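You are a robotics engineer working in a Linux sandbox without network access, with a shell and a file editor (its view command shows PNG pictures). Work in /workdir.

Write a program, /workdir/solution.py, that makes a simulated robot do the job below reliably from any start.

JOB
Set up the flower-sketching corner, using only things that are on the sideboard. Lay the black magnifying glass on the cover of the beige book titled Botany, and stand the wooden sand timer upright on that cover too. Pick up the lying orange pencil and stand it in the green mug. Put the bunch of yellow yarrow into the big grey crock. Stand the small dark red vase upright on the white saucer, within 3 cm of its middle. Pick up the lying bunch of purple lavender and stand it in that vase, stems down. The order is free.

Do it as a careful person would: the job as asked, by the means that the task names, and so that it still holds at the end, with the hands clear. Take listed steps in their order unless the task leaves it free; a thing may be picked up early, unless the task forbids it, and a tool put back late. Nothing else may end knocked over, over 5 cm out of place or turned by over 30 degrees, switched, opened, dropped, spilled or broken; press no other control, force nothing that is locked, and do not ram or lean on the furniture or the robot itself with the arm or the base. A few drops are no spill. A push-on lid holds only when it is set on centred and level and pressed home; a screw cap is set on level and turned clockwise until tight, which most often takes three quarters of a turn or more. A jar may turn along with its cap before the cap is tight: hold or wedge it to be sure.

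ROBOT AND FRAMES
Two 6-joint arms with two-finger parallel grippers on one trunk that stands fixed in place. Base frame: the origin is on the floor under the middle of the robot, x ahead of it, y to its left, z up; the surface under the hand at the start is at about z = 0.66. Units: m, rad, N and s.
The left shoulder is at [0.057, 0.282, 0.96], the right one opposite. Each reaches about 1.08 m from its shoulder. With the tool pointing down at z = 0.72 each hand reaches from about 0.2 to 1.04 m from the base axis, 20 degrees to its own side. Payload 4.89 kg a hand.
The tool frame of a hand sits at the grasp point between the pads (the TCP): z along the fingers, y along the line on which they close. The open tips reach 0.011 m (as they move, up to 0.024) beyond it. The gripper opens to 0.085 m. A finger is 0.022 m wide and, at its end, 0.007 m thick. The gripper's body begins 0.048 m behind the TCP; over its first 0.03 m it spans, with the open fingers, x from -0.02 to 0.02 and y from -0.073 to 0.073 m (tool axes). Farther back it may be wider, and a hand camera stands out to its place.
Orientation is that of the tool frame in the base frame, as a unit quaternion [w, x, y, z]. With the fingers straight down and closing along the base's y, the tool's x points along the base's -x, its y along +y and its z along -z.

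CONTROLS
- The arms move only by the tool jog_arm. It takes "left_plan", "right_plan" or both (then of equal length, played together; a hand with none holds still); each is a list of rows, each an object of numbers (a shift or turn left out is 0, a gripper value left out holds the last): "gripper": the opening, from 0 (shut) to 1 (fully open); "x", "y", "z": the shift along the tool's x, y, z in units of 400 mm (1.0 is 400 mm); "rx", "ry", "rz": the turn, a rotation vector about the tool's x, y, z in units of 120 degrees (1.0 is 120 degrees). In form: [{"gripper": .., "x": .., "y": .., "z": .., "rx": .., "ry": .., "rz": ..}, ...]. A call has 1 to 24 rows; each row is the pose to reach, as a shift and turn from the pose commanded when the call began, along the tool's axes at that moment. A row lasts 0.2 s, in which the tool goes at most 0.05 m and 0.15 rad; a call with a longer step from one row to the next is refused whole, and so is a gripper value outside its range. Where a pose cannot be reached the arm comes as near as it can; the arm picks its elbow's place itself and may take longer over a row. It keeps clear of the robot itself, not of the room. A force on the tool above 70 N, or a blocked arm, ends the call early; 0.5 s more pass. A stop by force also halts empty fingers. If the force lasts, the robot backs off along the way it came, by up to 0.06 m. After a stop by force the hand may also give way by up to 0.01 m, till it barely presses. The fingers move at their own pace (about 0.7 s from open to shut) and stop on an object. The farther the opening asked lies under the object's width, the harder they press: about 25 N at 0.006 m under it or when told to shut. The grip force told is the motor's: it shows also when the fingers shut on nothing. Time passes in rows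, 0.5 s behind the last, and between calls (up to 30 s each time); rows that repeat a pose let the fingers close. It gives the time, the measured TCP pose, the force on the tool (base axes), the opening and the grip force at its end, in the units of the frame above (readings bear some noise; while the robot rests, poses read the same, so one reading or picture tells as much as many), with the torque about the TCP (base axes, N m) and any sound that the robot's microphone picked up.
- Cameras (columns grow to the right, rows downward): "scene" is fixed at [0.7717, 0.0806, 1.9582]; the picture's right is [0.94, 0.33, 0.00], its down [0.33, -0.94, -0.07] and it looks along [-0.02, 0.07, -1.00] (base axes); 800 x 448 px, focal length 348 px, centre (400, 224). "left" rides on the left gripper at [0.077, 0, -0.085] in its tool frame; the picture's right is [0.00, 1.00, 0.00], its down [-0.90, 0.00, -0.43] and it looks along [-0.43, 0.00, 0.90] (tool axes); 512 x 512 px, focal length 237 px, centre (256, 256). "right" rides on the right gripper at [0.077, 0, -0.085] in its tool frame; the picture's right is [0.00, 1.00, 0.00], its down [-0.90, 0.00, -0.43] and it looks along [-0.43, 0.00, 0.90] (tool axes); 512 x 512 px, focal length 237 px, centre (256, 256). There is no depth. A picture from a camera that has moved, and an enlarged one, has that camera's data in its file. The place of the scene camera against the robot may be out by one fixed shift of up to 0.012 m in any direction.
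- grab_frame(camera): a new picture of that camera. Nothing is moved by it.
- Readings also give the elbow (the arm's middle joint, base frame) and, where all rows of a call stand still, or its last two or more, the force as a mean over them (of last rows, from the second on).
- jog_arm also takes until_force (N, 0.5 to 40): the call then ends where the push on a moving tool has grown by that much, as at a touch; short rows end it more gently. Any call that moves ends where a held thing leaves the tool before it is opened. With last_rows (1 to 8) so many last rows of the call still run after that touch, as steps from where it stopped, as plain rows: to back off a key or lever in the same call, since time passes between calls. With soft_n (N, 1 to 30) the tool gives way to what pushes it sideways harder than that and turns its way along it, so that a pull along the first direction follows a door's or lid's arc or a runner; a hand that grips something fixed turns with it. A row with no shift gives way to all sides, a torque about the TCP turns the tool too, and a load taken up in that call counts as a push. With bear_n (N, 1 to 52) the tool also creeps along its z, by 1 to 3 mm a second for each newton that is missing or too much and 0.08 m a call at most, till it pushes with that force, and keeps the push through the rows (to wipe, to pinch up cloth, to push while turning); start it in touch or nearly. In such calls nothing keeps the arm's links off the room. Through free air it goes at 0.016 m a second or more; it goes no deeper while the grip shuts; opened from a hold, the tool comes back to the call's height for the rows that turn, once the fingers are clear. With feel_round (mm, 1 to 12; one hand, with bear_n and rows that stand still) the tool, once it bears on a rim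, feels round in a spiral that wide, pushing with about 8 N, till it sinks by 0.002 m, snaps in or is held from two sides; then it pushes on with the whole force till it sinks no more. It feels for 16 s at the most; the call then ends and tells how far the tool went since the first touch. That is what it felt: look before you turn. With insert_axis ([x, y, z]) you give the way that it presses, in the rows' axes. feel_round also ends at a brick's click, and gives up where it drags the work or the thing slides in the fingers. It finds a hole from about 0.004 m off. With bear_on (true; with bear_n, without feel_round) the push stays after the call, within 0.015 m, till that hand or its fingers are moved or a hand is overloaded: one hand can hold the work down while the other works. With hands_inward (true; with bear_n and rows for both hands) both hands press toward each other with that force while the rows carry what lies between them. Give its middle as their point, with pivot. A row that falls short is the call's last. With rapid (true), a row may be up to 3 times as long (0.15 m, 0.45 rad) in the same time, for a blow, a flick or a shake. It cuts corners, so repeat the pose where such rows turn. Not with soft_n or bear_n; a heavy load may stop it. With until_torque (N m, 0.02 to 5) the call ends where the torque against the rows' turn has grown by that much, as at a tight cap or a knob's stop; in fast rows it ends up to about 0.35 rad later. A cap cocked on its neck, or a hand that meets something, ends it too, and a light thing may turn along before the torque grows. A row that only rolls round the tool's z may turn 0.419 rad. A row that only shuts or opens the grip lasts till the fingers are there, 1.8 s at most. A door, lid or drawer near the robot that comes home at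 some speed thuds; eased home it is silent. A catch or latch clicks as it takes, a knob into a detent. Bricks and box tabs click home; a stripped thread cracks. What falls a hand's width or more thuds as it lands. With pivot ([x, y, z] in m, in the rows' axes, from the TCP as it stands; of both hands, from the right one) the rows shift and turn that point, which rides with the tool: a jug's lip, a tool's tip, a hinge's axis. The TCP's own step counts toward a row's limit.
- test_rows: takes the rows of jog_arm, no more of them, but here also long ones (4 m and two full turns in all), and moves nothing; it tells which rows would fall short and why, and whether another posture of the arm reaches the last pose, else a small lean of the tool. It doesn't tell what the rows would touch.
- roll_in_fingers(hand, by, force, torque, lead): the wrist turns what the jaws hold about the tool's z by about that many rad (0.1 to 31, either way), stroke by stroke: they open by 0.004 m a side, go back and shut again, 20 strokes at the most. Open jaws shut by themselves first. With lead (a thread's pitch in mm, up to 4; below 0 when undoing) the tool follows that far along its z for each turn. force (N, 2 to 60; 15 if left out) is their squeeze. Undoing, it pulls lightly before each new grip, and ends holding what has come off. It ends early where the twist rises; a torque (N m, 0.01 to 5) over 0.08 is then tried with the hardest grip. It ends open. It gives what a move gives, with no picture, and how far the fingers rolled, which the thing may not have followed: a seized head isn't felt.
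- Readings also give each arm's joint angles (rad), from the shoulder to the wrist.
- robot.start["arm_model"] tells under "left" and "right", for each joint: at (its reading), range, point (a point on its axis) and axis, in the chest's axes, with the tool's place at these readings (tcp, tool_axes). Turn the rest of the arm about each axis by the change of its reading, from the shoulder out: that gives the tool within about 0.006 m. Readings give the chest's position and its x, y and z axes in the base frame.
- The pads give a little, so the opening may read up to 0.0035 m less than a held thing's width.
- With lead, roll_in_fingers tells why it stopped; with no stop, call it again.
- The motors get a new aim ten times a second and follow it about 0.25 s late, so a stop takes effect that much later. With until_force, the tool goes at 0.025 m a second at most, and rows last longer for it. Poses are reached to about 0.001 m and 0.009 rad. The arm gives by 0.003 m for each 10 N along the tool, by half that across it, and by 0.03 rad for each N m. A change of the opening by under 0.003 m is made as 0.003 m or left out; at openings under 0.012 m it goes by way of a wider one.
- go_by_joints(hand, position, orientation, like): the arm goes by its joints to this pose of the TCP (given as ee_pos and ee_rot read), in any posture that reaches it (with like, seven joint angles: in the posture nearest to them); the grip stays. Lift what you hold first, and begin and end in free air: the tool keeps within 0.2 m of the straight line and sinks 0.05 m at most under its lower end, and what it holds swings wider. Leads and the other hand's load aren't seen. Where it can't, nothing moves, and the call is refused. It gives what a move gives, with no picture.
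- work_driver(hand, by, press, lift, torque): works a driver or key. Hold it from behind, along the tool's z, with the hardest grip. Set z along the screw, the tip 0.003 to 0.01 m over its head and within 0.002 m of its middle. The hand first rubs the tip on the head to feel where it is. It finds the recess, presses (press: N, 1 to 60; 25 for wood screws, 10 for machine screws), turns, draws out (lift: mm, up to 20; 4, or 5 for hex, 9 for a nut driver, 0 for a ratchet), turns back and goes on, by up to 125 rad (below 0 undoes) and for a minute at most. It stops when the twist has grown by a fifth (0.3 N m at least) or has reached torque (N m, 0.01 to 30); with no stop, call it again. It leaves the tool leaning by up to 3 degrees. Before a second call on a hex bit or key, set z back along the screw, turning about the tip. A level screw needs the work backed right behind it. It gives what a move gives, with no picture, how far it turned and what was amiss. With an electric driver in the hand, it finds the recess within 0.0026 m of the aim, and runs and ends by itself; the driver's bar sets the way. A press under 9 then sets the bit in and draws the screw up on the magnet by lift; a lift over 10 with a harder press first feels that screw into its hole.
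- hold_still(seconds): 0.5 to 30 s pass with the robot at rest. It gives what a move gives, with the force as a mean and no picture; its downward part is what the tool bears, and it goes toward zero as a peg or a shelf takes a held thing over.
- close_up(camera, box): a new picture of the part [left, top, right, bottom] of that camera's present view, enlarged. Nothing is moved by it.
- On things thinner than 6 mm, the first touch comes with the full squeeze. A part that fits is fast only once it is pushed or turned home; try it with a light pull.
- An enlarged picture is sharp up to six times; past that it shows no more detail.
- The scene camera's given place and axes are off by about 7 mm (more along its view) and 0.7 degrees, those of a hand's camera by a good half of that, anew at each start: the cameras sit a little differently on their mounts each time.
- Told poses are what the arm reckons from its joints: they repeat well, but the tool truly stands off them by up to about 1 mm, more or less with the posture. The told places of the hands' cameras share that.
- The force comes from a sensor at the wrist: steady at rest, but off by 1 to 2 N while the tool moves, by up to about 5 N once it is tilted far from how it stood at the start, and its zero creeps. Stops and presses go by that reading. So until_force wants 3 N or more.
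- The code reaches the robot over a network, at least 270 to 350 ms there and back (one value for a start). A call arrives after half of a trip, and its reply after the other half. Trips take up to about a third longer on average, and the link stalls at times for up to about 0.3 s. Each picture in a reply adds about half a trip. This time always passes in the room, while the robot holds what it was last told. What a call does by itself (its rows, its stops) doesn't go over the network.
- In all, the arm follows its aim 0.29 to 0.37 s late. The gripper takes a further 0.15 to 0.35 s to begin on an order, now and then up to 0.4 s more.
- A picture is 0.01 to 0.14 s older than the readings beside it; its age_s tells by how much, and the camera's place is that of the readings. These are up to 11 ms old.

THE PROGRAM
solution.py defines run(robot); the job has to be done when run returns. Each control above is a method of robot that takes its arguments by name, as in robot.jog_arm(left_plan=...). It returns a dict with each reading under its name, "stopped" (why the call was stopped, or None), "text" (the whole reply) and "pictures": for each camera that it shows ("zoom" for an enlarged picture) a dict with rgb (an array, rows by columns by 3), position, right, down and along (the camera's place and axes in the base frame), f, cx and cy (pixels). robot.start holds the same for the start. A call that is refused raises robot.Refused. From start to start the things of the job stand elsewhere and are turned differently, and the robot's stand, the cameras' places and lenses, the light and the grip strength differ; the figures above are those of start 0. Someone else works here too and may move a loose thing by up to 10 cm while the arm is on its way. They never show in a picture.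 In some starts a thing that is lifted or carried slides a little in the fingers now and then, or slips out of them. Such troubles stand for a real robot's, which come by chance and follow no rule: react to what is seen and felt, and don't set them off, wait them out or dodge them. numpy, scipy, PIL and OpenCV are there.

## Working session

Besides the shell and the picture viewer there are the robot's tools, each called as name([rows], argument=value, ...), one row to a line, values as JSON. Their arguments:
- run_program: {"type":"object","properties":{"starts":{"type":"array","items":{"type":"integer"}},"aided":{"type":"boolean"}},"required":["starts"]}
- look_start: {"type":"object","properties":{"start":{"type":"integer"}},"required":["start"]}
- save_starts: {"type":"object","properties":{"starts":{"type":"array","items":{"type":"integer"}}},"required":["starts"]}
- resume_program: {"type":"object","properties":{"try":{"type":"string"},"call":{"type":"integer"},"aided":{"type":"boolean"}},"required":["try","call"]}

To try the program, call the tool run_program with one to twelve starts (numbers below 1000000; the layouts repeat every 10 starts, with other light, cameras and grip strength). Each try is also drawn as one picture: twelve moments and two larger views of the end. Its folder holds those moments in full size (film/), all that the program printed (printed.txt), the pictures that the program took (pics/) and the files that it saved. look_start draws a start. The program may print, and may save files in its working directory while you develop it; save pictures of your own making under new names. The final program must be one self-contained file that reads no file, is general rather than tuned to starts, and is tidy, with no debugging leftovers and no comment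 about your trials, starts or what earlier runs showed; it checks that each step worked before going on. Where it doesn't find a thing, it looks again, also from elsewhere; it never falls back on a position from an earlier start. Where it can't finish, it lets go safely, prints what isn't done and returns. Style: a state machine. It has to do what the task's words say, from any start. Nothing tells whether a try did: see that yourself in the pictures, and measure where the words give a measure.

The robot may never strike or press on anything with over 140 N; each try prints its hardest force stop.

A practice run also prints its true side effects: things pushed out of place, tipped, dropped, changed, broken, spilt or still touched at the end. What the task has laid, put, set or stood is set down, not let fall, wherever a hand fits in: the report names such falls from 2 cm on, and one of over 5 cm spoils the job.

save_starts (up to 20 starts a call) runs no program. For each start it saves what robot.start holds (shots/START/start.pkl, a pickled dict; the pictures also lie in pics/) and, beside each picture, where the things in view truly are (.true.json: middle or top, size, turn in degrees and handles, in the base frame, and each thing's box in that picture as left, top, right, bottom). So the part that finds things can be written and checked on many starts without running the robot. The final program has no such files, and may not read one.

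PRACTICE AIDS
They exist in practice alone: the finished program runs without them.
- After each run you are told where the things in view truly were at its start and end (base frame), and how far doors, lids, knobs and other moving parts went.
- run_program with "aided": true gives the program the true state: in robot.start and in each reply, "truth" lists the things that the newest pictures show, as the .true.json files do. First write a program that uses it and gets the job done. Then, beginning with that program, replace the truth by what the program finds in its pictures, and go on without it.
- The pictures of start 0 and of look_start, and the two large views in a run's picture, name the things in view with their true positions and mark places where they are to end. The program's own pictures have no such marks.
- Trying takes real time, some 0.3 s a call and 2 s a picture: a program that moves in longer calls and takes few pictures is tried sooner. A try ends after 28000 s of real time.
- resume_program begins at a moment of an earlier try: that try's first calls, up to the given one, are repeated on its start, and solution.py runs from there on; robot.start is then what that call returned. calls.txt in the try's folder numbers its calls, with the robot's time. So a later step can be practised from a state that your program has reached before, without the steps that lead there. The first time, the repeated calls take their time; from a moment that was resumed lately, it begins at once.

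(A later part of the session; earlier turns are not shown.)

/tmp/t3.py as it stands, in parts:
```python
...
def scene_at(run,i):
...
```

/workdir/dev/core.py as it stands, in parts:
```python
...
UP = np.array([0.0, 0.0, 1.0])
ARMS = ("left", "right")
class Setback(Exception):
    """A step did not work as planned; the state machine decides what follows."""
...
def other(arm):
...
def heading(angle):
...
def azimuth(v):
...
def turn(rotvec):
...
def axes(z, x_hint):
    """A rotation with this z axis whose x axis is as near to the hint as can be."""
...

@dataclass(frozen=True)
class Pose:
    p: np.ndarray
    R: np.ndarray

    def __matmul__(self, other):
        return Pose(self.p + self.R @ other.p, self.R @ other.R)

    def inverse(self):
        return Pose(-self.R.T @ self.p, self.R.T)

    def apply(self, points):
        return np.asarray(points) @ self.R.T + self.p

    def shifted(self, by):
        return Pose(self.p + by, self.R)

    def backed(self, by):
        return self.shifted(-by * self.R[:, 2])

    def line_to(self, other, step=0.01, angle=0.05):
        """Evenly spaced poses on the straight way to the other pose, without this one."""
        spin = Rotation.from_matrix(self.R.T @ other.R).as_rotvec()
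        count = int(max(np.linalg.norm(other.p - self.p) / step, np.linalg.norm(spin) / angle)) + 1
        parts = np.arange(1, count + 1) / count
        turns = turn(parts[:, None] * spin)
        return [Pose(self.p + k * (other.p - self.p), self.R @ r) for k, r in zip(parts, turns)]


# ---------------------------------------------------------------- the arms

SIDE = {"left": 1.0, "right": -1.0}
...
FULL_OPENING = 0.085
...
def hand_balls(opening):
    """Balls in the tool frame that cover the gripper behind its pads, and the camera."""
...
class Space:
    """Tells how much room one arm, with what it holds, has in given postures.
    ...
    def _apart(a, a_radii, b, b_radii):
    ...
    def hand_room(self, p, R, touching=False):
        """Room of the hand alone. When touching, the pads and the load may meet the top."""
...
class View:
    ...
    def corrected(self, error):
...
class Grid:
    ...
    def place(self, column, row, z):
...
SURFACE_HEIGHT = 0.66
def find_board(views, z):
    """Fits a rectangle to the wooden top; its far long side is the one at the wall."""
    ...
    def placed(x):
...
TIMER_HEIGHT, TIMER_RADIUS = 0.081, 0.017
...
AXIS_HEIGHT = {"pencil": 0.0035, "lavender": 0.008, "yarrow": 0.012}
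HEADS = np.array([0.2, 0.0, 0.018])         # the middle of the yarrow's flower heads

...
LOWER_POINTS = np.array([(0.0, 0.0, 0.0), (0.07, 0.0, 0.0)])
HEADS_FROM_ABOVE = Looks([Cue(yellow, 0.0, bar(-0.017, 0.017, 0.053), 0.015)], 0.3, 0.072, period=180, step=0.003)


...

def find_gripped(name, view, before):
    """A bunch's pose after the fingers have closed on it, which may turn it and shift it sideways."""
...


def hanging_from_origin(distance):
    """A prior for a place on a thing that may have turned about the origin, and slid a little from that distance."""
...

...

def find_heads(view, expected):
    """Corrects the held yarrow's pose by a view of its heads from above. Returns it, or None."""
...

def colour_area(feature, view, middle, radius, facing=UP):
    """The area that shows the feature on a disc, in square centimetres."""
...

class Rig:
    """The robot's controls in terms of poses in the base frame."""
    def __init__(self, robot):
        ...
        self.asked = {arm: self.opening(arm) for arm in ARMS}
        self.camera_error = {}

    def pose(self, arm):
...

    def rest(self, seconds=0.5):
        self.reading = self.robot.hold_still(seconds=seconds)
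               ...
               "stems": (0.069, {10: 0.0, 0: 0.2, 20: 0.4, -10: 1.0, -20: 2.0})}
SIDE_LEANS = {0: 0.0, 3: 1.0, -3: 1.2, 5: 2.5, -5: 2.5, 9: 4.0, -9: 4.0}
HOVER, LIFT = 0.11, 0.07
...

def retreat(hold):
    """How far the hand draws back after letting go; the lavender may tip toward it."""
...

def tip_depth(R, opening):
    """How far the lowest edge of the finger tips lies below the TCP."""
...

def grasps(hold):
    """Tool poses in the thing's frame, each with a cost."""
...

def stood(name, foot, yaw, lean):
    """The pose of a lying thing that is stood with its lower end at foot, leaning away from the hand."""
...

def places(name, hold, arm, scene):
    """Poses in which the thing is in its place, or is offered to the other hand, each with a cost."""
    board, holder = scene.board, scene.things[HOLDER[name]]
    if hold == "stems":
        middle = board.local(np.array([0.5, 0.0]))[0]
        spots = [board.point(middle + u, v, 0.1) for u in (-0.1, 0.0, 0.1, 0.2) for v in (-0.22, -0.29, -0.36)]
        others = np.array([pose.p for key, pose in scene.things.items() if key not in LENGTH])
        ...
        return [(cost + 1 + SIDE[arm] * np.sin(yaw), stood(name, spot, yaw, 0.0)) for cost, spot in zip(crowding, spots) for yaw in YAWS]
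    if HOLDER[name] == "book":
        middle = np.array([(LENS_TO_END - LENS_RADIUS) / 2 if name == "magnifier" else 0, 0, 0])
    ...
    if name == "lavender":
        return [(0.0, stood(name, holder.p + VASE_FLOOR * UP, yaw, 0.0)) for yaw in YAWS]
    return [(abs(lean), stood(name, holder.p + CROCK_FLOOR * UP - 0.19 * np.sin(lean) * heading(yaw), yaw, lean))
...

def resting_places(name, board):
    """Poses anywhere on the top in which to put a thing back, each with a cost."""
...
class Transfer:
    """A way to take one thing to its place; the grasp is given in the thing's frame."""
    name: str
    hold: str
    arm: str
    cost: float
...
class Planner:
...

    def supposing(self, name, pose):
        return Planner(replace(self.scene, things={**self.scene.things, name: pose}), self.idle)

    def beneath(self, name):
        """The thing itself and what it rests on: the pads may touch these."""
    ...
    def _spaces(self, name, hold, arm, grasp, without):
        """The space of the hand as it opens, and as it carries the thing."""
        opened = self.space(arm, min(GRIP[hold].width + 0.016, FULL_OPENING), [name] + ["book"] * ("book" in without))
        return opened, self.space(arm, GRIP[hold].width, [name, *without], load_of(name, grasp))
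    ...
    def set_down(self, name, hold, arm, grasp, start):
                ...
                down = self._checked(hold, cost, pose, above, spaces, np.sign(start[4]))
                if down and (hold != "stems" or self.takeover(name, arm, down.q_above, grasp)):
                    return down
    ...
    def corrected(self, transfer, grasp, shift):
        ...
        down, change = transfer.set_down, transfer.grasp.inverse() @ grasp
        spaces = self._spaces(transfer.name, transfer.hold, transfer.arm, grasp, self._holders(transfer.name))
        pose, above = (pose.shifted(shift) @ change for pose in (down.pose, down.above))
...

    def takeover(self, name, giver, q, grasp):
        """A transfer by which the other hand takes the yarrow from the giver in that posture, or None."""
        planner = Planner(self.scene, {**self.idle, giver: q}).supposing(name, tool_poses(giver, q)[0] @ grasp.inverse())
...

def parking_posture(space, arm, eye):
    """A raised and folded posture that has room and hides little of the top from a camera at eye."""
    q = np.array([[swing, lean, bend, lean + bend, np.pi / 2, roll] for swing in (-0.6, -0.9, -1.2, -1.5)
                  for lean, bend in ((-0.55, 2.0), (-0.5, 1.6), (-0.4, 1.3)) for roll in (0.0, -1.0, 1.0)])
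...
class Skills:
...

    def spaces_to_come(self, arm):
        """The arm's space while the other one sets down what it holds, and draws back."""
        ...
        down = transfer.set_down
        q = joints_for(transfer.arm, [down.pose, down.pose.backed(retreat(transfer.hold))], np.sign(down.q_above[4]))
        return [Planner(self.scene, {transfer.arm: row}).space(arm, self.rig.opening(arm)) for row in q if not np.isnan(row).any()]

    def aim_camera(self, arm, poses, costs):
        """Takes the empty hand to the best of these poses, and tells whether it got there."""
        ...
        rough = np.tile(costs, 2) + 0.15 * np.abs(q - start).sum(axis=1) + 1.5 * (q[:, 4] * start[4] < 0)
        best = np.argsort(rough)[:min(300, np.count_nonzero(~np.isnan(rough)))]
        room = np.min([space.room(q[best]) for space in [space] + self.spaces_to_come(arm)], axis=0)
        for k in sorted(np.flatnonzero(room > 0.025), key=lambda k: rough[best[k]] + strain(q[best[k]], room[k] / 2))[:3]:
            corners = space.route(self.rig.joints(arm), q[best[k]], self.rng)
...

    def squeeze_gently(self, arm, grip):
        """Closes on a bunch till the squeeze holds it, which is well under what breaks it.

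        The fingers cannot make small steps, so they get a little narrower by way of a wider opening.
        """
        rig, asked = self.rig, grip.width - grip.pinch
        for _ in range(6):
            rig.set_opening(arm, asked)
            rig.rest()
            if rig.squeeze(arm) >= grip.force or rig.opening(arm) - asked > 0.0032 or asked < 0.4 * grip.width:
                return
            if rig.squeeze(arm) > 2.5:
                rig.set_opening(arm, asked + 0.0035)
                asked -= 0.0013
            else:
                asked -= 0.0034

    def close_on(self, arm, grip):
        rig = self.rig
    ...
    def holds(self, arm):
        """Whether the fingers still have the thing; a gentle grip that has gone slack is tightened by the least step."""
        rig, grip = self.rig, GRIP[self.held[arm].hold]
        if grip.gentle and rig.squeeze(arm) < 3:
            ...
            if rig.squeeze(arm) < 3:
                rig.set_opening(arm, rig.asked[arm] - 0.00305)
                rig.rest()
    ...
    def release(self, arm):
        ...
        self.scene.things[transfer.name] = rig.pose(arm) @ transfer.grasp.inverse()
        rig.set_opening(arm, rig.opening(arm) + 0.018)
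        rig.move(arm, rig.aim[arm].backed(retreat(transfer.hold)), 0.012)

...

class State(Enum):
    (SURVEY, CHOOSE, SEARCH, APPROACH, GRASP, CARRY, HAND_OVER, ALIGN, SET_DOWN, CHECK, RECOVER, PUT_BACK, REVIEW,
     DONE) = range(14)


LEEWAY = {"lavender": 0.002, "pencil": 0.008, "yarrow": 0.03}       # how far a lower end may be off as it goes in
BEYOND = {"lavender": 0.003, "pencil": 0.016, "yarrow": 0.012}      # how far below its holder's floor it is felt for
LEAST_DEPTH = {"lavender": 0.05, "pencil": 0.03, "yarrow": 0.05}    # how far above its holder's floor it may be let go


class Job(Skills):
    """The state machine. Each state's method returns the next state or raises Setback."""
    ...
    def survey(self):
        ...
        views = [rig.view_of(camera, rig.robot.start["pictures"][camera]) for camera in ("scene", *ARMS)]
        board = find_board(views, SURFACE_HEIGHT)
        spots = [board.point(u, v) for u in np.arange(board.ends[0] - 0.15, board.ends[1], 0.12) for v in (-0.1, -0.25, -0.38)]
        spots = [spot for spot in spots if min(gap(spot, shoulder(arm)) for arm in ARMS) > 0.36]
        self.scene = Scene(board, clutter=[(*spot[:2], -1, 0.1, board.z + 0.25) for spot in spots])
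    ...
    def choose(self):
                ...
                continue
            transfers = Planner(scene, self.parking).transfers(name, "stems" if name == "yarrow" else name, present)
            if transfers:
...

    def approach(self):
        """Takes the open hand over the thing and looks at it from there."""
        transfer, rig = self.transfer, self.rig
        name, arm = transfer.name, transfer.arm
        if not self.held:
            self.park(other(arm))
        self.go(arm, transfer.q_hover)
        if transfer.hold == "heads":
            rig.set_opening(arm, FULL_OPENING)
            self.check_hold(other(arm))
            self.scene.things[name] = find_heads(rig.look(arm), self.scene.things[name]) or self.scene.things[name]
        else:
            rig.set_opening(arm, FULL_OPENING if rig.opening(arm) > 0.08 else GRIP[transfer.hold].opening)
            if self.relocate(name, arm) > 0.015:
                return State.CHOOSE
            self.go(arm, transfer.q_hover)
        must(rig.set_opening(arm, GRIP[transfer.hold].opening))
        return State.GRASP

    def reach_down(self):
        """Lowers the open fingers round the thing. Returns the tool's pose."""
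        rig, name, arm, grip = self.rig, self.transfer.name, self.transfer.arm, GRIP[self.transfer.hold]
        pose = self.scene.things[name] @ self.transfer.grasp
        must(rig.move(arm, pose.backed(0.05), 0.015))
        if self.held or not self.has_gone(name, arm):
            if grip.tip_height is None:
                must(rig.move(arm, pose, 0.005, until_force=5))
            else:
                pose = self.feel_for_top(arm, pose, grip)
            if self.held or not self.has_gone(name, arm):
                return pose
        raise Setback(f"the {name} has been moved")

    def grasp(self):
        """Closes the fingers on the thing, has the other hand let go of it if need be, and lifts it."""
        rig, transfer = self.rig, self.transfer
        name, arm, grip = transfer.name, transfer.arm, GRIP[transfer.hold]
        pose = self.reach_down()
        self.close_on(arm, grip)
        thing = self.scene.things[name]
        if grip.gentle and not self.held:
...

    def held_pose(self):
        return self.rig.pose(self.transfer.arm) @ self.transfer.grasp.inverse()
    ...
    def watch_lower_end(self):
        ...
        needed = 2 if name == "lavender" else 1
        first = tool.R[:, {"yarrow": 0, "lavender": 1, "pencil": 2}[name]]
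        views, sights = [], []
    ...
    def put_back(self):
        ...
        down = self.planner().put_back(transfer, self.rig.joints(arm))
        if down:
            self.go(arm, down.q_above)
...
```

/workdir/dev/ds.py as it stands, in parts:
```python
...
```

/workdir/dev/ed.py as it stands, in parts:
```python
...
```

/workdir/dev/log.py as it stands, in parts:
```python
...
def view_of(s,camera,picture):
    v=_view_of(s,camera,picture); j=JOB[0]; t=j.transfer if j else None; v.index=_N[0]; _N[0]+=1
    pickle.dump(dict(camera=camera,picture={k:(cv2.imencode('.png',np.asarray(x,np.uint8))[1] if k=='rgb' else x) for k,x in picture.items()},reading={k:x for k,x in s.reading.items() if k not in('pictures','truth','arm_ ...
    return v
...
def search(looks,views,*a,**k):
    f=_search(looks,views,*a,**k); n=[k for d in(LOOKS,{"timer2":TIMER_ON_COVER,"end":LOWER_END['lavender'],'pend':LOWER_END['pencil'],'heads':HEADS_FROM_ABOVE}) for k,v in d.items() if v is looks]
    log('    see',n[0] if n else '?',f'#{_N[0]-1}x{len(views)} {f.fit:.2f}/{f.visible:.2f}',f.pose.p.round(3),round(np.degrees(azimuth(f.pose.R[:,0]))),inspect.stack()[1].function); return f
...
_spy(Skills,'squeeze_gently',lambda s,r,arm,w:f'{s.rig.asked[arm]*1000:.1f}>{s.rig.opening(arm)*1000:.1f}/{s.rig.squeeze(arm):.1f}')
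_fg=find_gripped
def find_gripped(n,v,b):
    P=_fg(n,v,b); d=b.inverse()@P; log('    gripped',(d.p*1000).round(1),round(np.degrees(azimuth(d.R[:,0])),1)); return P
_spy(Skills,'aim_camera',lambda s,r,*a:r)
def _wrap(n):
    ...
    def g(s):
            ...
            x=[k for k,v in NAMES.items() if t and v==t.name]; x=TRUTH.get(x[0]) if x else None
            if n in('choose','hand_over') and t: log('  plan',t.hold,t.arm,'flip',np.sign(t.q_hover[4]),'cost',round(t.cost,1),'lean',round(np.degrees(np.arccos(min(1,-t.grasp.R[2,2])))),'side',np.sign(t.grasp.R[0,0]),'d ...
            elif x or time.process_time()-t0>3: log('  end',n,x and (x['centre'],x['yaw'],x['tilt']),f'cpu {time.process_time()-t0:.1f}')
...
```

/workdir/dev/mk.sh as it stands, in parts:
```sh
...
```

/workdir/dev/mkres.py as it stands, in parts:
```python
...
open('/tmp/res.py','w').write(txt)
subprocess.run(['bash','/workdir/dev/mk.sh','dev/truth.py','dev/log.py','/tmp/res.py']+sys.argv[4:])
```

```bash
cd /workdir; cat /tmp/slips.py | head -30; ls runs | sed 's/_.*//' | uniq -c | awk '$1>1{printf "%s(%s) ",$2,$1}'; echo; python3 /tmp/slips.py 028 029 052 056 | cut -c1-220; cat /tmp/t6.py /tmp/t10.py
```

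```text
import sys,glob,re
for b in sys.argv[1:]:
  for d in sorted(glob.glob(f'/workdir/runs/{b}_*')):
    try: L=open(d+'/log.txt').read().split('\n')
    except: continue
    st=name=''; out=[]; hold=''; strength=''; t0=0; low=[]
    for l in L:
        m=re.match(r'\s*([\d.]+) ([A-Z_]+) (\w+) call',l)
        if m: st,name=m[2],m[3]
        m=re.match(r'\s*([\d.]+)\s+plan (\w+)',l)
        if m: hold=m[2]
        m=re.match(r'\s*([\d.]+)\s+grip . 0.0: [\d.]+/([\d.]+)',l)
        if m and not strength: strength=m[2]
        m=re.match(r'\s*([\d.]+)\s+(grip|squeeze)',l)
        if m and st=='GRASP' and 'gripped' not in l: t0=float(m[1])
        if 'left the tool' in l and 'ODD' in l and st!='RECOVER' and not (st=='SET_DOWN' and 'row 1 ' in l): out.append(f"{hold}:{st[:5]}+{float(l.split()[0])-t0:.0f}")
        m=re.search(r'lower \((?:np.float64\()?([-\d.]+)',l)
        if m and name in('magnifier','timer','vase'): low.append(round(float(m[1])*1000))
    print(d[-11:].replace('start',''),strength,low,*out)
004(6) 005(3) 008(5) 010(2) 011(3) 012(2) 013(10) 014(3) 015(4) 019(5) 022(3) 023(5) 024(2) 025(4) 026(2) 027(2) 028(10) 029(12) 052(8) 056(10) 
028_20 34.8 [0, 6, -1]
028_23 25.7 [0, 0, 0] stems:CARRY+7 heads:GRASP+26
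028_26 20.0 [0, -2, -2] stems:GRASP+0
028_28 33.1 [11, 2, -1]
028_31 30.8 [4, -2, -1] stems:GRASP+3
028_32 28.2 [0, 0, -2]
028_34 38.7 [0, 0, -2] stems:GRASP+52
028_35 28.0 [0, 1, -1] stems:CARRY+4 stems:GRASP+53
028_37 37.1 [2, 0, 1] stems:GRASP+58 pencil:CARRY+4
028_39 36.7 [0, 1, 0]
029_28 33.0 [0, 1, -2] stems:CARRY+4 lavender:GRASP+2
029_38 28.8 [0, 1, -2]
029_40 34.2 [0, 0, -2] stems:CARRY+6 stems:CARRY+4 stems:CARRY+6 stems:CARRY+4
029_41 37.6 [0, -1, -1]
029_42 28.7 [3, 18] stems:CARRY+5 stems:CARRY+6
029_43 21.1 [0, 1, -1]
029_44 42.7 [0, 4, 1] stems:GRASP+48 heads:GRASP+0
029_45 41.4 [0, 1, -2]
029_46 35.1 [0, 0, -3] lavender:GRASP+41 lavender:GRASP+0 lavender:GRASP+0 lavender:GRASP+0 lavender:GRASP+0 lavender:GRASP+0
029_47 23.9 [0, 1, -2]
029_48 31.9 [0, 1, -1]
029_49 34.9 [0, 1, -1]
052_23 25.9 [0, 0, 0] lavender:CARRY+4 lavender:GRASP+3
052_28 32.6 [0, 0, -3]
052_31 30.5 [0, 7, -1]
052_35 27.5 [2, 2, -2] heads:CARRY+308
052_40 33.6 [0, 0, -2]
052_42 28.8 [2, 0, -3]
052_44 42.7 [0, 1, 0]
052_46 35.1 [0, 0, -2]
056_50 45.0 [4, -2, 4] stems:GRASP+3 heads:GRASP+0 heads:GRASP+0 lavender:CARRY+6 lavender:CARRY+12 lavender:CARRY+12
056_51 25.5 [0, 1, -1]
056_52 34.7 [0, 0, -1] magnifier:GRASP+0 heads:CARRY+18 heads:GRASP+0 heads:SET_D+57
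056_53 36.7 [0, 0, -1] heads:SET_D+48
056_54 40.3 [0, 0, -1]
056_55 22.3 [6, 1, -2]
056_56 21.6 [0, 0, -2]
056_57 29.4 [0, -1, -3]
056_58 22.2 [0, 0, -2] lavender:SET_D+44
056_59 33.7 [0, -1, -2]
exec(open('/tmp/t3.py').read().split("if __name__")[0])
for s in (20,31,32,23,34,35,26,37,28,39):
    sc,park,R=scene_at(f'028_start{s}',13); T=sc.things; t0=time.time(); line=f'{s}'
    def show(ts): return ' '.join(f"{t.arm[0]}{t.cost:.1f}/{np.degrees(np.arcsin(-t.grasp.R[0,2])):.0f}/{np.degrees(np.arcsin(t.grasp.R[1,2])):.0f}" for t in ts[:2])
    for name in HOLDER:
        ts=Planner(sc,park).transfers(name,'stems' if name=='yarrow' else name,park); line+=f' |{name[:3]} '+show(ts)
        if ts: T[name]=ts[0].set_down.pose@ts[0].grasp.inverse(); sc.placed.add(name)
    print(line,round(time.time()-t0,1))
exec(open('/tmp/t3.py').read().split("if __name__")[0])
run=sys.argv[1]; R=records(run); i=[k for k,r in enumerate(R) if r['state']=='align' and r['name']=='lavender'][1]
sc,park,R=scene_at(run,i); r=R[i]; sc.placed={'magnifier','timer','yarrow','vase'}
class Rb: start=r['reading']
s=Job(Rb); s.scene=sc; s.parking=park; arm=r['arm']; grasp=Pose(*r['grasp'])
d=Planner(sc,park).set_down('lavender','lavender',arm,grasp,s.rig.joints(arm)); t=Transfer('lavender','lavender',arm,0,None,grasp,None,d); s.held[arm]=t; s.transfer=t
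print(arm,d.pose.p,d.pose.R[:,2],s.rig.pose(arm).p, s.rig.pose(other(arm)).p)
def aim(arm,poses,costs):
    start, space = s.rig.joints(arm), s.planner().space(arm, s.rig.opening(arm))
    q = np.vstack([joints_for(arm, poses, flip) for flip in (1, -1)])
    rough = np.tile(costs, 2) + 0.15 * np.abs(q - start).sum(axis=1) + 1.5 * (q[:, 4] * start[4] < 0)
    best = np.argsort(rough)[:np.count_nonzero(~np.isnan(rough))]
    rooms=[sp.room(q[best]) for sp in [space]+s.spaces_to_come(arm)]
    print(len(best),[np.flatnonzero(x>.025)[:6] for x in rooms],np.flatnonzero(np.min(rooms,axis=0)>.025)[:16])
    for k in np.flatnonzero(np.min(rooms,axis=0)>.025)[:8]:
        e=(poses[best[k]%len(poses)]@CAMERA_MOUNT).p-end
        print(k,round(rough[best[k]],1),round(np.degrees(azimuth(e))),round(np.linalg.norm(e),2),round(unit(e)[2],2),np.sign(q[best[k],4]),bool(space.route(start,q[best[k]],s.rng)))
    return False
s.aim_camera=aim
end=s.held_pose().apply(.008*UP); eye=view_of(r).pose.p; print(np.degrees(azimuth(eye-end)),np.sign(s.rig.joints(other(arm))[4]))
s.watch(other(arm),[end+.04*UP,end-.03*UP],[eye-end],.55,.12)
```

```bash
cd /workdir; cp -r src /tmp/src_before_single; cat > /tmp/e3.py <<'E'
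exec(open('/workdir/dev/ed.py').read())
# ---- find
sub('40_find.py','''HEADS_FROM_ABOVE = Looks([Cue(yellow, 0.0, bar(-0.017, 0.017, 0.053), 0.015)], 0.3, 0.072, period=180, step=0.003)\n''','')
between('40_find.py','def find_gripped','def hanging_from_origin','')
between('40_find.py','def find_heads','def colour_area','')
# ---- grasp
between('60_grasp.py','@dataclass(frozen=True)\nclass Grip','SIDE_LEANS','''@dataclass(frozen=True)
class Grip:
    """How the fingers take a thing: their opening beforehand, its width between the pads, and the tips' height.

    A bunch is squeezed only with `force`. To let go, the fingers open by `slack` and the hand draws back by `retreat`.
    """
    opening: float
    width: float
    tip_height: float = None
    force: float = None
    slack: float = 0.018
    retreat: float = 0.07

    @property
    def gentle(self):
        return self.force is not None

    @property
    def parting(self):
        return min(self.width + self.slack, FULL_OPENING)


GRIP = {"magnifier": Grip(0.035, 0.007, 0.0008), "timer": Grip(0.06, 0.0335), "vase": Grip(0.062, 0.0355),
        "pencil": Grip(0.026, 0.008, -0.0004), "lavender": Grip(0.062, 0.0467, -0.0004, 8.0, retreat=0.1),
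        "yarrow": Grip(0.034, 0.0131, 0.0008, 7.5, slack=FULL_OPENING)}
# Where along a lying thing the pads go, and the cost of each lean of the tool toward its upper end (degrees).
LYING_GRASP = {"magnifier": (0.05, {0: 0.0, 10: 0.7, -10: 0.7, 20: 1.4, -20: 1.4, 35: 3.0, -35: 3.0}),
               "pencil": (0.125, {0: 0.0, 10: 0.7, 20: 1.4, -10: 2.0}),
               "lavender": (0.175, {10: 0.0, 20: 0.3, 0: 0.2, 30: 2.0, -10: 3.0}),
               "yarrow": (0.069, {40: 0.0, 30: 0.3, 20: 1.0, 10: 2.0, 0: 3.0})}
''')
between('60_grasp.py','def retreat(hold)','def tip_depth','')
between('60_grasp.py','def grasps(hold)','def stood','''def grasps(name):
    """Tool poses in the thing's frame, each with a cost."""
    if name in ("timer", "vase"):
        height = {"timer": TIMER_HEIGHT - 0.006, "vase": VASE_HEIGHT - 0.004}[name]
        return [(1.5 * abs(lean), Pose(height * UP, turn(yaw * UP) @ turn(lean * Y_AXIS) @ axes(-UP, X_AXIS)))
                for lean in np.radians([0, 20, -20, 40, -40]) for yaw in YAWS]
    at, leans = LYING_GRASP[name]
    return [(leans[lean] + SIDE_LEANS[aside] + (GRIP[name].gentle and side > 0), lying_grasp(name, at, *np.radians([lean, aside]), side))
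            for lean, aside, side in product(leans, SIDE_LEANS, (1, -1)) if name != "yarrow" or side * lean < 15]


''')
between('60_grasp.py','def places(name','    if HOLDER[name] == "book":','''def places(name, arm, scene):
    """Poses in which the thing is let go in its place, each with a cost."""
    holder = scene.things[HOLDER[name]]
''')
between('60_grasp.py','        return [(0.0, stood(name, holder.p + VASE_FLOOR','def resting_places','''        return [(1 + SIDE[arm] * np.sin(yaw), stood(name, holder.p + VASE_FLOOR * UP, yaw, 0.0)) for yaw in YAWS]
    # The hand does not fit into the crock: the yarrow goes in as deep as can be, with its heads over the middle.
    return [(30 * (0.12 - depth) + 3 * abs(lean - 0.25),
             stood(name, holder.p + (CROCK_HEIGHT - depth) * UP - HEADS * np.sin(lean) * heading(yaw), yaw, lean))
            for yaw in YAWS for lean in (0.15, 0.25) for depth in (0.12, 0.1, 0.085, 0.07, 0.055, 0.04)]


''')
sub('35_things.py','''HEADS = np.array([0.2, 0.0, 0.018])         # the middle of the yarrow's flower heads''','''HEADS = 0.19                # from the yarrow's lower end to its flower heads''')
sub('60_grasp.py','''    if hold == "stems":
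        return [pose]
''','')
sub('60_grasp.py','''    name: str
    hold: str
''','''    name: str
''')
between('60_grasp.py','    def supposing','    def beneath','')
between('60_grasp.py','\n    def takeover','\n\ndef parking_posture','')
sub('60_grasp.py','''if down and (hold != "stems" or self.takeover(name, arm, down.q_above, grasp)):''','if down:')
sub('60_grasp.py','min(GRIP[hold].width + 0.016, FULL_OPENING)','GRIP[name].parting')
sub('60_grasp.py','retreat(hold)','GRIP[name].retreat')
sub('60_grasp.py','transfer.name, transfer.hold, ','transfer.name, ',0)
sub('60_grasp.py','transfer.hold','transfer.name',0)
sub('60_grasp.py','name, hold, ','name, ',0)
import re
s=open('/workdir/src/60_grasp.py').read(); s=re.sub(r'\bhold\b','name',s); open('/workdir/src/60_grasp.py','w').write(s)
# ---- crew
between('65_crew.py','    def spaces_to_come','    def aim_camera','')
sub('65_crew.py','''[:min(300, np.count_nonzero(~np.isnan(rough)))]
        room = np.min([space.room(q[best]) for space in [space] + self.spaces_to_come(arm)], axis=0)
''','''[:np.count_nonzero(~np.isnan(rough))]
        room = space.room(q[best])
''')
between('65_crew.py','    def squeeze_gently','    def close_on','''    def squeeze_gently(self, arm, grip):
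        """Closes on a bunch step by step till the squeeze holds it, which is well under what breaks it."""
        rig = self.rig
        stiffness = 1400 + 53 * rig.strength
        asked = grip.width - PAD_GIVE - grip.force / stiffness + 2 * LEAST_STEP
        for _ in range(8):
            if rig.asked[arm] - asked < 0.99 * LEAST_STEP:
                rig.set_opening(arm, rig.asked[arm] + LEAST_STEP)
            rig.set_opening(arm, asked)
            if rig.squeeze(arm) > 1:
                rig.rest()
            missing = grip.force - rig.squeeze(arm)
            if missing < 1.8 or asked < 0.5 * grip.width:
                return
            asked -= LEAST_STEP if rig.squeeze(arm) < 1 else min(missing / stiffness, LEAST_STEP)

''')
sub('65_crew.py','GRIP[self.held[arm].hold]','GRIP[self.held[arm].name]')
sub('65_crew.py','rig.asked[arm] - 0.00305','rig.asked[arm] - LEAST_STEP')
sub('65_crew.py','''        rig.set_opening(arm, rig.opening(arm) + 0.018)
        rig.move(arm, rig.aim[arm].backed(retreat(transfer.hold)), 0.012)''','''        rig.set_opening(arm, rig.opening(arm) + GRIP[transfer.name].slack)
        rig.move(arm, rig.aim[arm].backed(GRIP[transfer.name].retreat), 0.012)''')
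sub('50_rig.py','''class Rig:''','''LEAST_STEP, PAD_GIVE = 0.0031, 0.0007       # of the fingers' opening


class Rig:''')
sub('50_rig.py','''        self.camera_error = {}
''','''        self.camera_error, self.strength = {}, None
''')
sub('50_rig.py','''    def rest(self''','''    def try_strength(self):
        """Shuts the empty fingers to learn how strong they are, and opens them again."""
        self.reading = self.robot.jog_arm(left_plan=[{"gripper": 0.0}], right_plan=[{"gripper": 0.0}])
        self.rest()
        self.strength = max(self.squeeze(arm) for arm in ARMS)
        self.reading = self.robot.jog_arm(left_plan=[{"gripper": 1.0}], right_plan=[{"gripper": 1.0}])

    def rest(self''')
# ---- job
between('70_job.py','class State','class Job','''class State(Enum):
    SURVEY, CHOOSE, SEARCH, APPROACH, GRASP, CARRY, ALIGN, SET_DOWN, CHECK, RECOVER, PUT_BACK, REVIEW, DONE = range(13)


LEEWAY = {"lavender": 0.002, "pencil": 0.008, "yarrow": 0.008}      # how far a lower end may be off as it goes in
BEYOND = {"lavender": 0.003, "pencil": 0.016, "yarrow": 0.0}        # how far below its set-down a floor is felt for
LEAST_DEPTH = {"lavender": 0.05, "pencil": 0.03, "yarrow": 0.02}    # how far above its set-down it may be let go


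''')
sub('70_job.py','''        board = find_board(views, SURFACE_HEIGHT)
        spots''','''        board = find_board(views, SURFACE_HEIGHT)
        rig.try_strength()
        spots''')
sub('70_job.py','transfers(name, "stems" if name == "yarrow" else name, present)','transfers(name, present)')
between('70_job.py','    def approach(self)','    def held_pose','''    def approach(self):
        """Takes the open hand over the thing and looks at it from there."""
        transfer, rig = self.transfer, self.rig
        name, arm = transfer.name, transfer.arm
        self.park(other(arm))
        self.go(arm, transfer.q_hover)
        rig.set_opening(arm, FULL_OPENING if rig.opening(arm) > 0.08 else GRIP[name].opening)
        if self.relocate(name, arm) > 0.015:
            return State.CHOOSE
        self.go(arm, transfer.q_hover)
        must(rig.set_opening(arm, GRIP[name].opening))
        return State.GRASP

    def reach_down(self):
        """Lowers the open fingers round the thing. Returns the tool's pose."""
        rig, name, arm = self.rig, self.transfer.name, self.transfer.arm
        pose = self.scene.things[name] @ self.transfer.grasp
        must(rig.move(arm, pose.backed(0.05), 0.015))
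        if not self.has_gone(name, arm):
            if GRIP[name].tip_height is None:
                must(rig.move(arm, pose, 0.005, until_force=5))
            else:
                pose = self.feel_for_top(arm, pose, GRIP[name])
            if not self.has_gone(name, arm):
                return pose
        raise Setback(f"the {name} has been moved")

    def grasp(self):
        """Closes the fingers on the thing and lifts it."""
        rig, transfer = self.rig, self.transfer
        name, arm = transfer.name, transfer.arm
        pose = self.reach_down()
        self.close_on(arm, GRIP[name])
        transfer.grasp = self.scene.things[name].inverse() @ pose
        self.held[arm] = transfer
        must(rig.move(arm, pose.shifted(0.015 * UP), 0.005))
        must(rig.move(arm, pose.shifted(LIFT * UP), 0.014))
        self.check_hold(arm)
        return State.CARRY

    def carry(self):
        """Takes the thing to just above its place."""
        transfer = self.transfer
        name, arm = transfer.name, transfer.arm
        down = self.planner().set_down(name, arm, transfer.grasp, self.rig.joints(arm))
        if down is None:
            self.park(other(arm))
            down = self.planner().set_down(name, arm, transfer.grasp, self.rig.joints(arm))
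        if down is None:
            self.failures[name] += 1
            return State.PUT_BACK
        transfer.set_down = down
        self.go(arm, down.q_above)
        self.check_hold(arm)
        return State.ALIGN

    def align(self):
        """Sees where the holder is now, and how a long thing hangs in the fingers, and corrects for both."""
        rig, transfer = self.rig, self.transfer
        name, arm, holder = transfer.name, transfer.arm, HOLDER[transfer.name]
        views, sights = self.watch_lower_end() if name in LENGTH else ([], [])
        for _ in range(4):
            tool, before, grasp, off = rig.pose(arm), self.scene.things[holder], transfer.grasp, 0.0
            if sights:
                thing = hanging_pose(name, sights, self.held_pose(), tool)
                off = float(np.linalg.norm(thing.p - self.held_pose().p))
                grasp = thing.inverse() @ tool if off > LEEWAY[name] else grasp
            self.relocate(holder, arm, views)
            shift = self.scene.things[holder].p - before.p
            down = Planner(self.scene, self.parking).corrected(transfer, grasp, shift)
            crowded = self.planner().corrected(transfer, grasp, shift) is None
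            transfer.grasp = grasp
            if np.linalg.norm(shift) > 0.02 or (down and np.linalg.norm(down.above.p - tool.p) > 0.05):
                return State.CARRY
            if crowded:
                self.park(other(arm))
            if down is None:
                raise Setback(f"there is no room to lower the {name} here")
            transfer.set_down = down
            must(rig.move(arm, down.above, 0.008))
            if crowded or not sights or max(off, np.linalg.norm(shift)) < 2 * LEEWAY[name]:
                return State.SET_DOWN
            views = [rig.look_closely(rig.look(other(arm)), corners_round(self.held_pose().p, 0.12))]
            sights = self.sights(views)
        raise Setback(f"the {name} does not keep still")

''')
sub('70_job.py','''first = tool.R[:, {"yarrow": 0, "lavender": 1, "pencil": 2}[name]]''','''first = tool.R[:, 1 if name == "lavender" else 2]''')
sub('70_job.py','GRIP[transfer.hold].opening','GRIP[transfer.name].opening')
sub('70_job.py','retreat(transfer.hold)','GRIP[transfer.name].retreat')
# ---- dev
sub('dev/log.py',",'heads':HEADS_FROM_ABOVE",''); sub('dev/log.py','hold=t and t.hold,','')
between('dev/log.py','_fg=find_gripped','_spy(Skills,\'aim_camera\'','')
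sub('dev/log.py',"log('  plan',t.hold,","log('  plan',t.name,")
E
python3 /tmp/e3.py; bash dev/mk.sh; python3 -m pyflakes dev/core.py 2>&1 | head; grep -n "hold\b" dev/core.py | head; cat /tmp/t3.py | head -20
cat > /tmp/t6.py <<'E'
exec(open('/tmp/t3.py').read().split("if __name__")[0])
for s in (20,31,32,23,34,35,26,37,28,39):
    sc,park,R=scene_at(f'028_start{s}',13); T=sc.things; t0=time.time(); line=f'{s}'
    def show(ts): return ' '.join(f"{t.arm[0]}{t.cost:.1f}/{np.degrees(np.arcsin(-t.grasp.R[0,2])):.0f}/{np.degrees(np.arcsin(t.grasp.R[1,2])):.0f}"+(f"/d{(0.898-(t.set_down.pose@t.grasp.inverse()).apply([0,0,.012])[2])*1000:.0f}l{np.arccos((t.set_down.pose@t.grasp.inverse()).R[2,0]):.2f}" if t.name=='yarrow' else '') for t in ts[:2])
    for name in HOLDER:
        ts=Planner(sc,park).transfers(name,park)
        if name in('yarrow','lavender') or not ts: line+=f' |{name[:3]} '+show(ts)
        if ts: T[name]=ts[0].set_down.pose@ts[0].grasp.inverse(); sc.placed.add(name)
    print(line,round(time.time()-t0,1))
E
python3 /tmp/t6.py
```

```text
python3.13: No module named pyflakes
1693:    def check_hold(self, arm):
1705:                self.check_hold(arm)
1876:        self.check_hold(arm)
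1892:        self.check_hold(arm)
1947:        self.check_hold(arm)
exec(open('/workdir/dev/ds.py').read())
def scene_at(run,i):
    R=records(run); b,cl=pickle.load(open(f'/workdir/runs/{run}/scene.pkl','rb')); r=R[i]
    sc=Scene(Board(**b),{k:Pose(*v) for k,v in r['things'].items()},cl)
    park={a:np.delete(R[12]['reading'][a+'_joint angles'],2) for a in ARMS}
    return sc,park,R
if __name__=='__main__':
  sc,park,R=scene_at('028_start28',44); sc.placed={'yarrow','timer','magnifier','vase'}
  L=sc.things['lavender']; print(sc.board.local(L.apply([.175,0,0])), T(R[44])['lavender'].p,L.p)
  P=Planner(sc,park)
  for lean in (10,0,-10):
    for roll in (0,5,8,12,16,20):
        out=[]
        for side in (1,-1):
            g=lying_grasp('lavender',.175,np.radians(lean),side)
            best=-1
            for s in (1,-1):
                Rr=turn(s*np.radians(roll)*X_AXIS); piv=np.array([0,0,.012])
                gg=Pose(piv+Rr@(g.p-piv)+.023*np.sin(np.radians(roll))*UP,Rr@g.R); pose=L@gg
                sp=P.space('right',.062,['lavender']); hr=sp.hand_room(pose.p[None],pose.R[None],True)[0][0]
20 |yar r4.9/40/0/d40l0.25 l5.0/40/0/d40l0.25 |lav l2.5/10/0 l3.0/20/0 3.4
31 |yar l4.4/40/0/d40l0.25 r4.8/40/0/d40l0.25 |lav l3.3/10/0 r3.6/10/0 2.5
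32 |yar r4.9/40/0/d40l0.25 l5.2/30/0/d40l0.25 |lav l1.8/10/0 l1.8/20/0 2.9
23 |yar r4.8/40/0/d40l0.25 l4.8/40/0/d40l0.25 |lav r2.7/20/0 r2.9/10/0 2.7
34 |yar l4.5/40/0/d40l0.25 r4.8/40/0/d40l0.25 |lav l1.8/20/0 r2.4/20/0 3.1
35 |yar l5.2/30/0/d40l0.25 r5.3/30/0/d40l0.25 |lav l2.1/10/0 l2.2/20/0 4.3
26 |yar l4.5/40/0/d40l0.25 r4.8/40/0/d40l0.25 |lav r2.3/20/0 l2.4/20/0 2.8
37 |yar r4.8/40/0/d40l0.25 l4.9/40/0/d40l0.25 |lav r2.7/20/0 r2.8/10/0 2.8
28 |yar l4.5/40/0/d40l0.25 r4.8/40/0/d40l0.25 |lav r8.3/-0/3 r8.9/-0/5 2.2
39 |yar l4.4/40/0/d40l0.25 r4.8/40/0/d40l0.25 |lav r2.7/20/0 r2.8/10/0 2.8
```

```bash
cd /workdir; cat > /tmp/t11.py <<'E'
exec(open('/tmp/t3.py').read().split("if __name__")[0])
sc,park,R=scene_at('028_start20',13); C=sc.things['crock']; P=Planner(Scene(sc.board,{'crock':C}),park)
yaw=azimuth(sc.board.inward)
for op in (0.085,0.065):
  for off in (0,0.015):
    line=f'open {op} off {off}: '
    for tl in (30,40,50):
        g=lying_grasp('yarrow',.069,np.radians(tl),0,-1); line+=f' T{tl}:'
        for lean in (.15,.25,.35,.45):
            best=0
            for d in np.arange(.02,.14,.005):
                pose=stood('yarrow',C.p+(CROCK_HEIGHT-d)*UP+(off-HEADS*np.sin(lean))*heading(yaw),yaw,lean)@g
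                r=min(sp.hand_room(pose.p[None],pose.R[None],True)[0][0] for sp in(P.space('left',op),P.space('left',.013,load=load_of('yarrow',g))))
                if r<.004: break
                best=d
            line+=f' {best*1000:.0f}'
    print(line)
for tl in (30,40,50):
    g=lying_grasp('yarrow',.069,np.radians(tl),0,-1); h=hand_balls(.013); l=load_of('yarrow',g)
    print(tl,g.p,Space._apart(h[:7,:3],h[:7,3],l[:,:3],l[:,3]))
E
python3 /tmp/t11.py
```

```text
open 0.085 off 0:  T30: 60 55 45 0 T40: 65 55 50 0 T50: 70 60 50 0
open 0.085 off 0.015:  T30: 65 65 55 0 T40: 70 70 60 0 T50: 80 75 70 0
open 0.065 off 0:  T30: 60 60 50 0 T40: 70 65 50 0 T50: 75 70 50 0
open 0.065 off 0.015:  T30: 65 65 60 0 T40: 75 70 65 0 T50: 85 80 70 0
30 [0.066  0.     0.0268] 0.03556906488956739
40 [0.0681 0.     0.026 ] 0.02730126189446885
50 [0.0691 0.     0.0245] 0.01666244029325618
```

```bash
cd /workdir; cat > /tmp/e4.py <<'E'
exec(open('/workdir/dev/ed.py').read())
sub('60_grasp.py','30 * (0.12 - depth) + 3 * abs(lean - 0.25)','100 * (0.065 - depth) + 3 * abs(lean - 0.15)')
sub('60_grasp.py','(0.12, 0.1, 0.085, 0.07, 0.055, 0.04)','(0.065, 0.055, 0.04)')
sub('60_grasp.py','{40: 0.0, 30: 0.3, 20: 1.0, 10: 2.0, 0: 3.0}','{30: 0.0, 40: 0.5, 20: 0.5, 10: 1.5, 0: 2.5}')
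E
python3 /tmp/e4.py; cat >> dev/log.py <<'E'
_set2=Rig.set_opening
def _set3(s,arm,w):
    j=JOB[0]; y=STATE[0]=='set_down' and j.transfer.name=='yarrow' and w>0.08
    if y: s.look(other(arm))
    r=_set2(s,arm,w)
    if y: s.look(arm); s.look(other(arm)); log('    released #',_N[0]-1,s.force(arm),[v['centre']+[v['tilt']] for k,v in TRUTH.items() if 'yarrow' in k])
    return r
Rig.set_opening=_set3
E
bash dev/mk.sh dev/truth.py dev/log.py; python3 /tmp/t6.py; python3 -c "import ast;ast.parse(open('solution.py').read())"
```

```text
20 |yar l3.3/30/0/d65l0.15 r3.5/30/0/d65l0.15 |lav l2.5/10/0 l3.0/20/0 2.8
31 |yar l3.1/30/0/d65l0.15 l3.3/40/0/d65l0.15 |lav l3.3/10/0 r3.6/10/0 2.3
32 |yar l3.4/30/0/d65l0.15 r3.5/30/0/d65l0.15 |lav l1.8/10/0 l1.8/20/0 2.7
23 |yar l3.2/30/0/d65l0.15 r3.4/30/0/d65l0.15 |lav r2.7/20/0 r2.9/10/0 2.6
34 |yar l3.1/30/0/d65l0.15 l3.3/40/0/d65l0.15 |lav l1.8/20/0 r2.4/20/0 2.7
35 |yar l3.4/30/0/d65l0.15 r3.5/30/0/d65l0.15 |lav l2.1/10/0 l2.2/20/0 3.6
26 |yar l3.1/30/0/d65l0.15 l3.3/40/0/d65l0.15 |lav r2.3/20/0 l2.4/20/0 2.4
37 |yar l3.2/30/0/d65l0.15 r3.4/30/0/d65l0.15 |lav r2.7/20/0 r2.8/10/0 2.5
28 |yar l3.1/30/0/d65l0.15 l3.3/40/0/d65l0.15 |lav r8.3/-0/3 r8.9/-0/5 1.8
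39 |yar l3.1/30/0/d65l0.15 l3.3/40/0/d65l0.15 |lav r2.7/20/0 r2.8/10/0 2.4
```

```bash
cd /workdir; python3 - <<'E'
exec(open('/workdir/dev/ed.py').read())
sub('60_grasp.py','100 * (0.065 - depth)','100 * (0.055 - depth)')
sub('60_grasp.py','(0.065, 0.055, 0.04)','(0.055, 0.04)')
E
bash dev/mk.sh dev/truth.py dev/log.py
```

```text
(no output)
```

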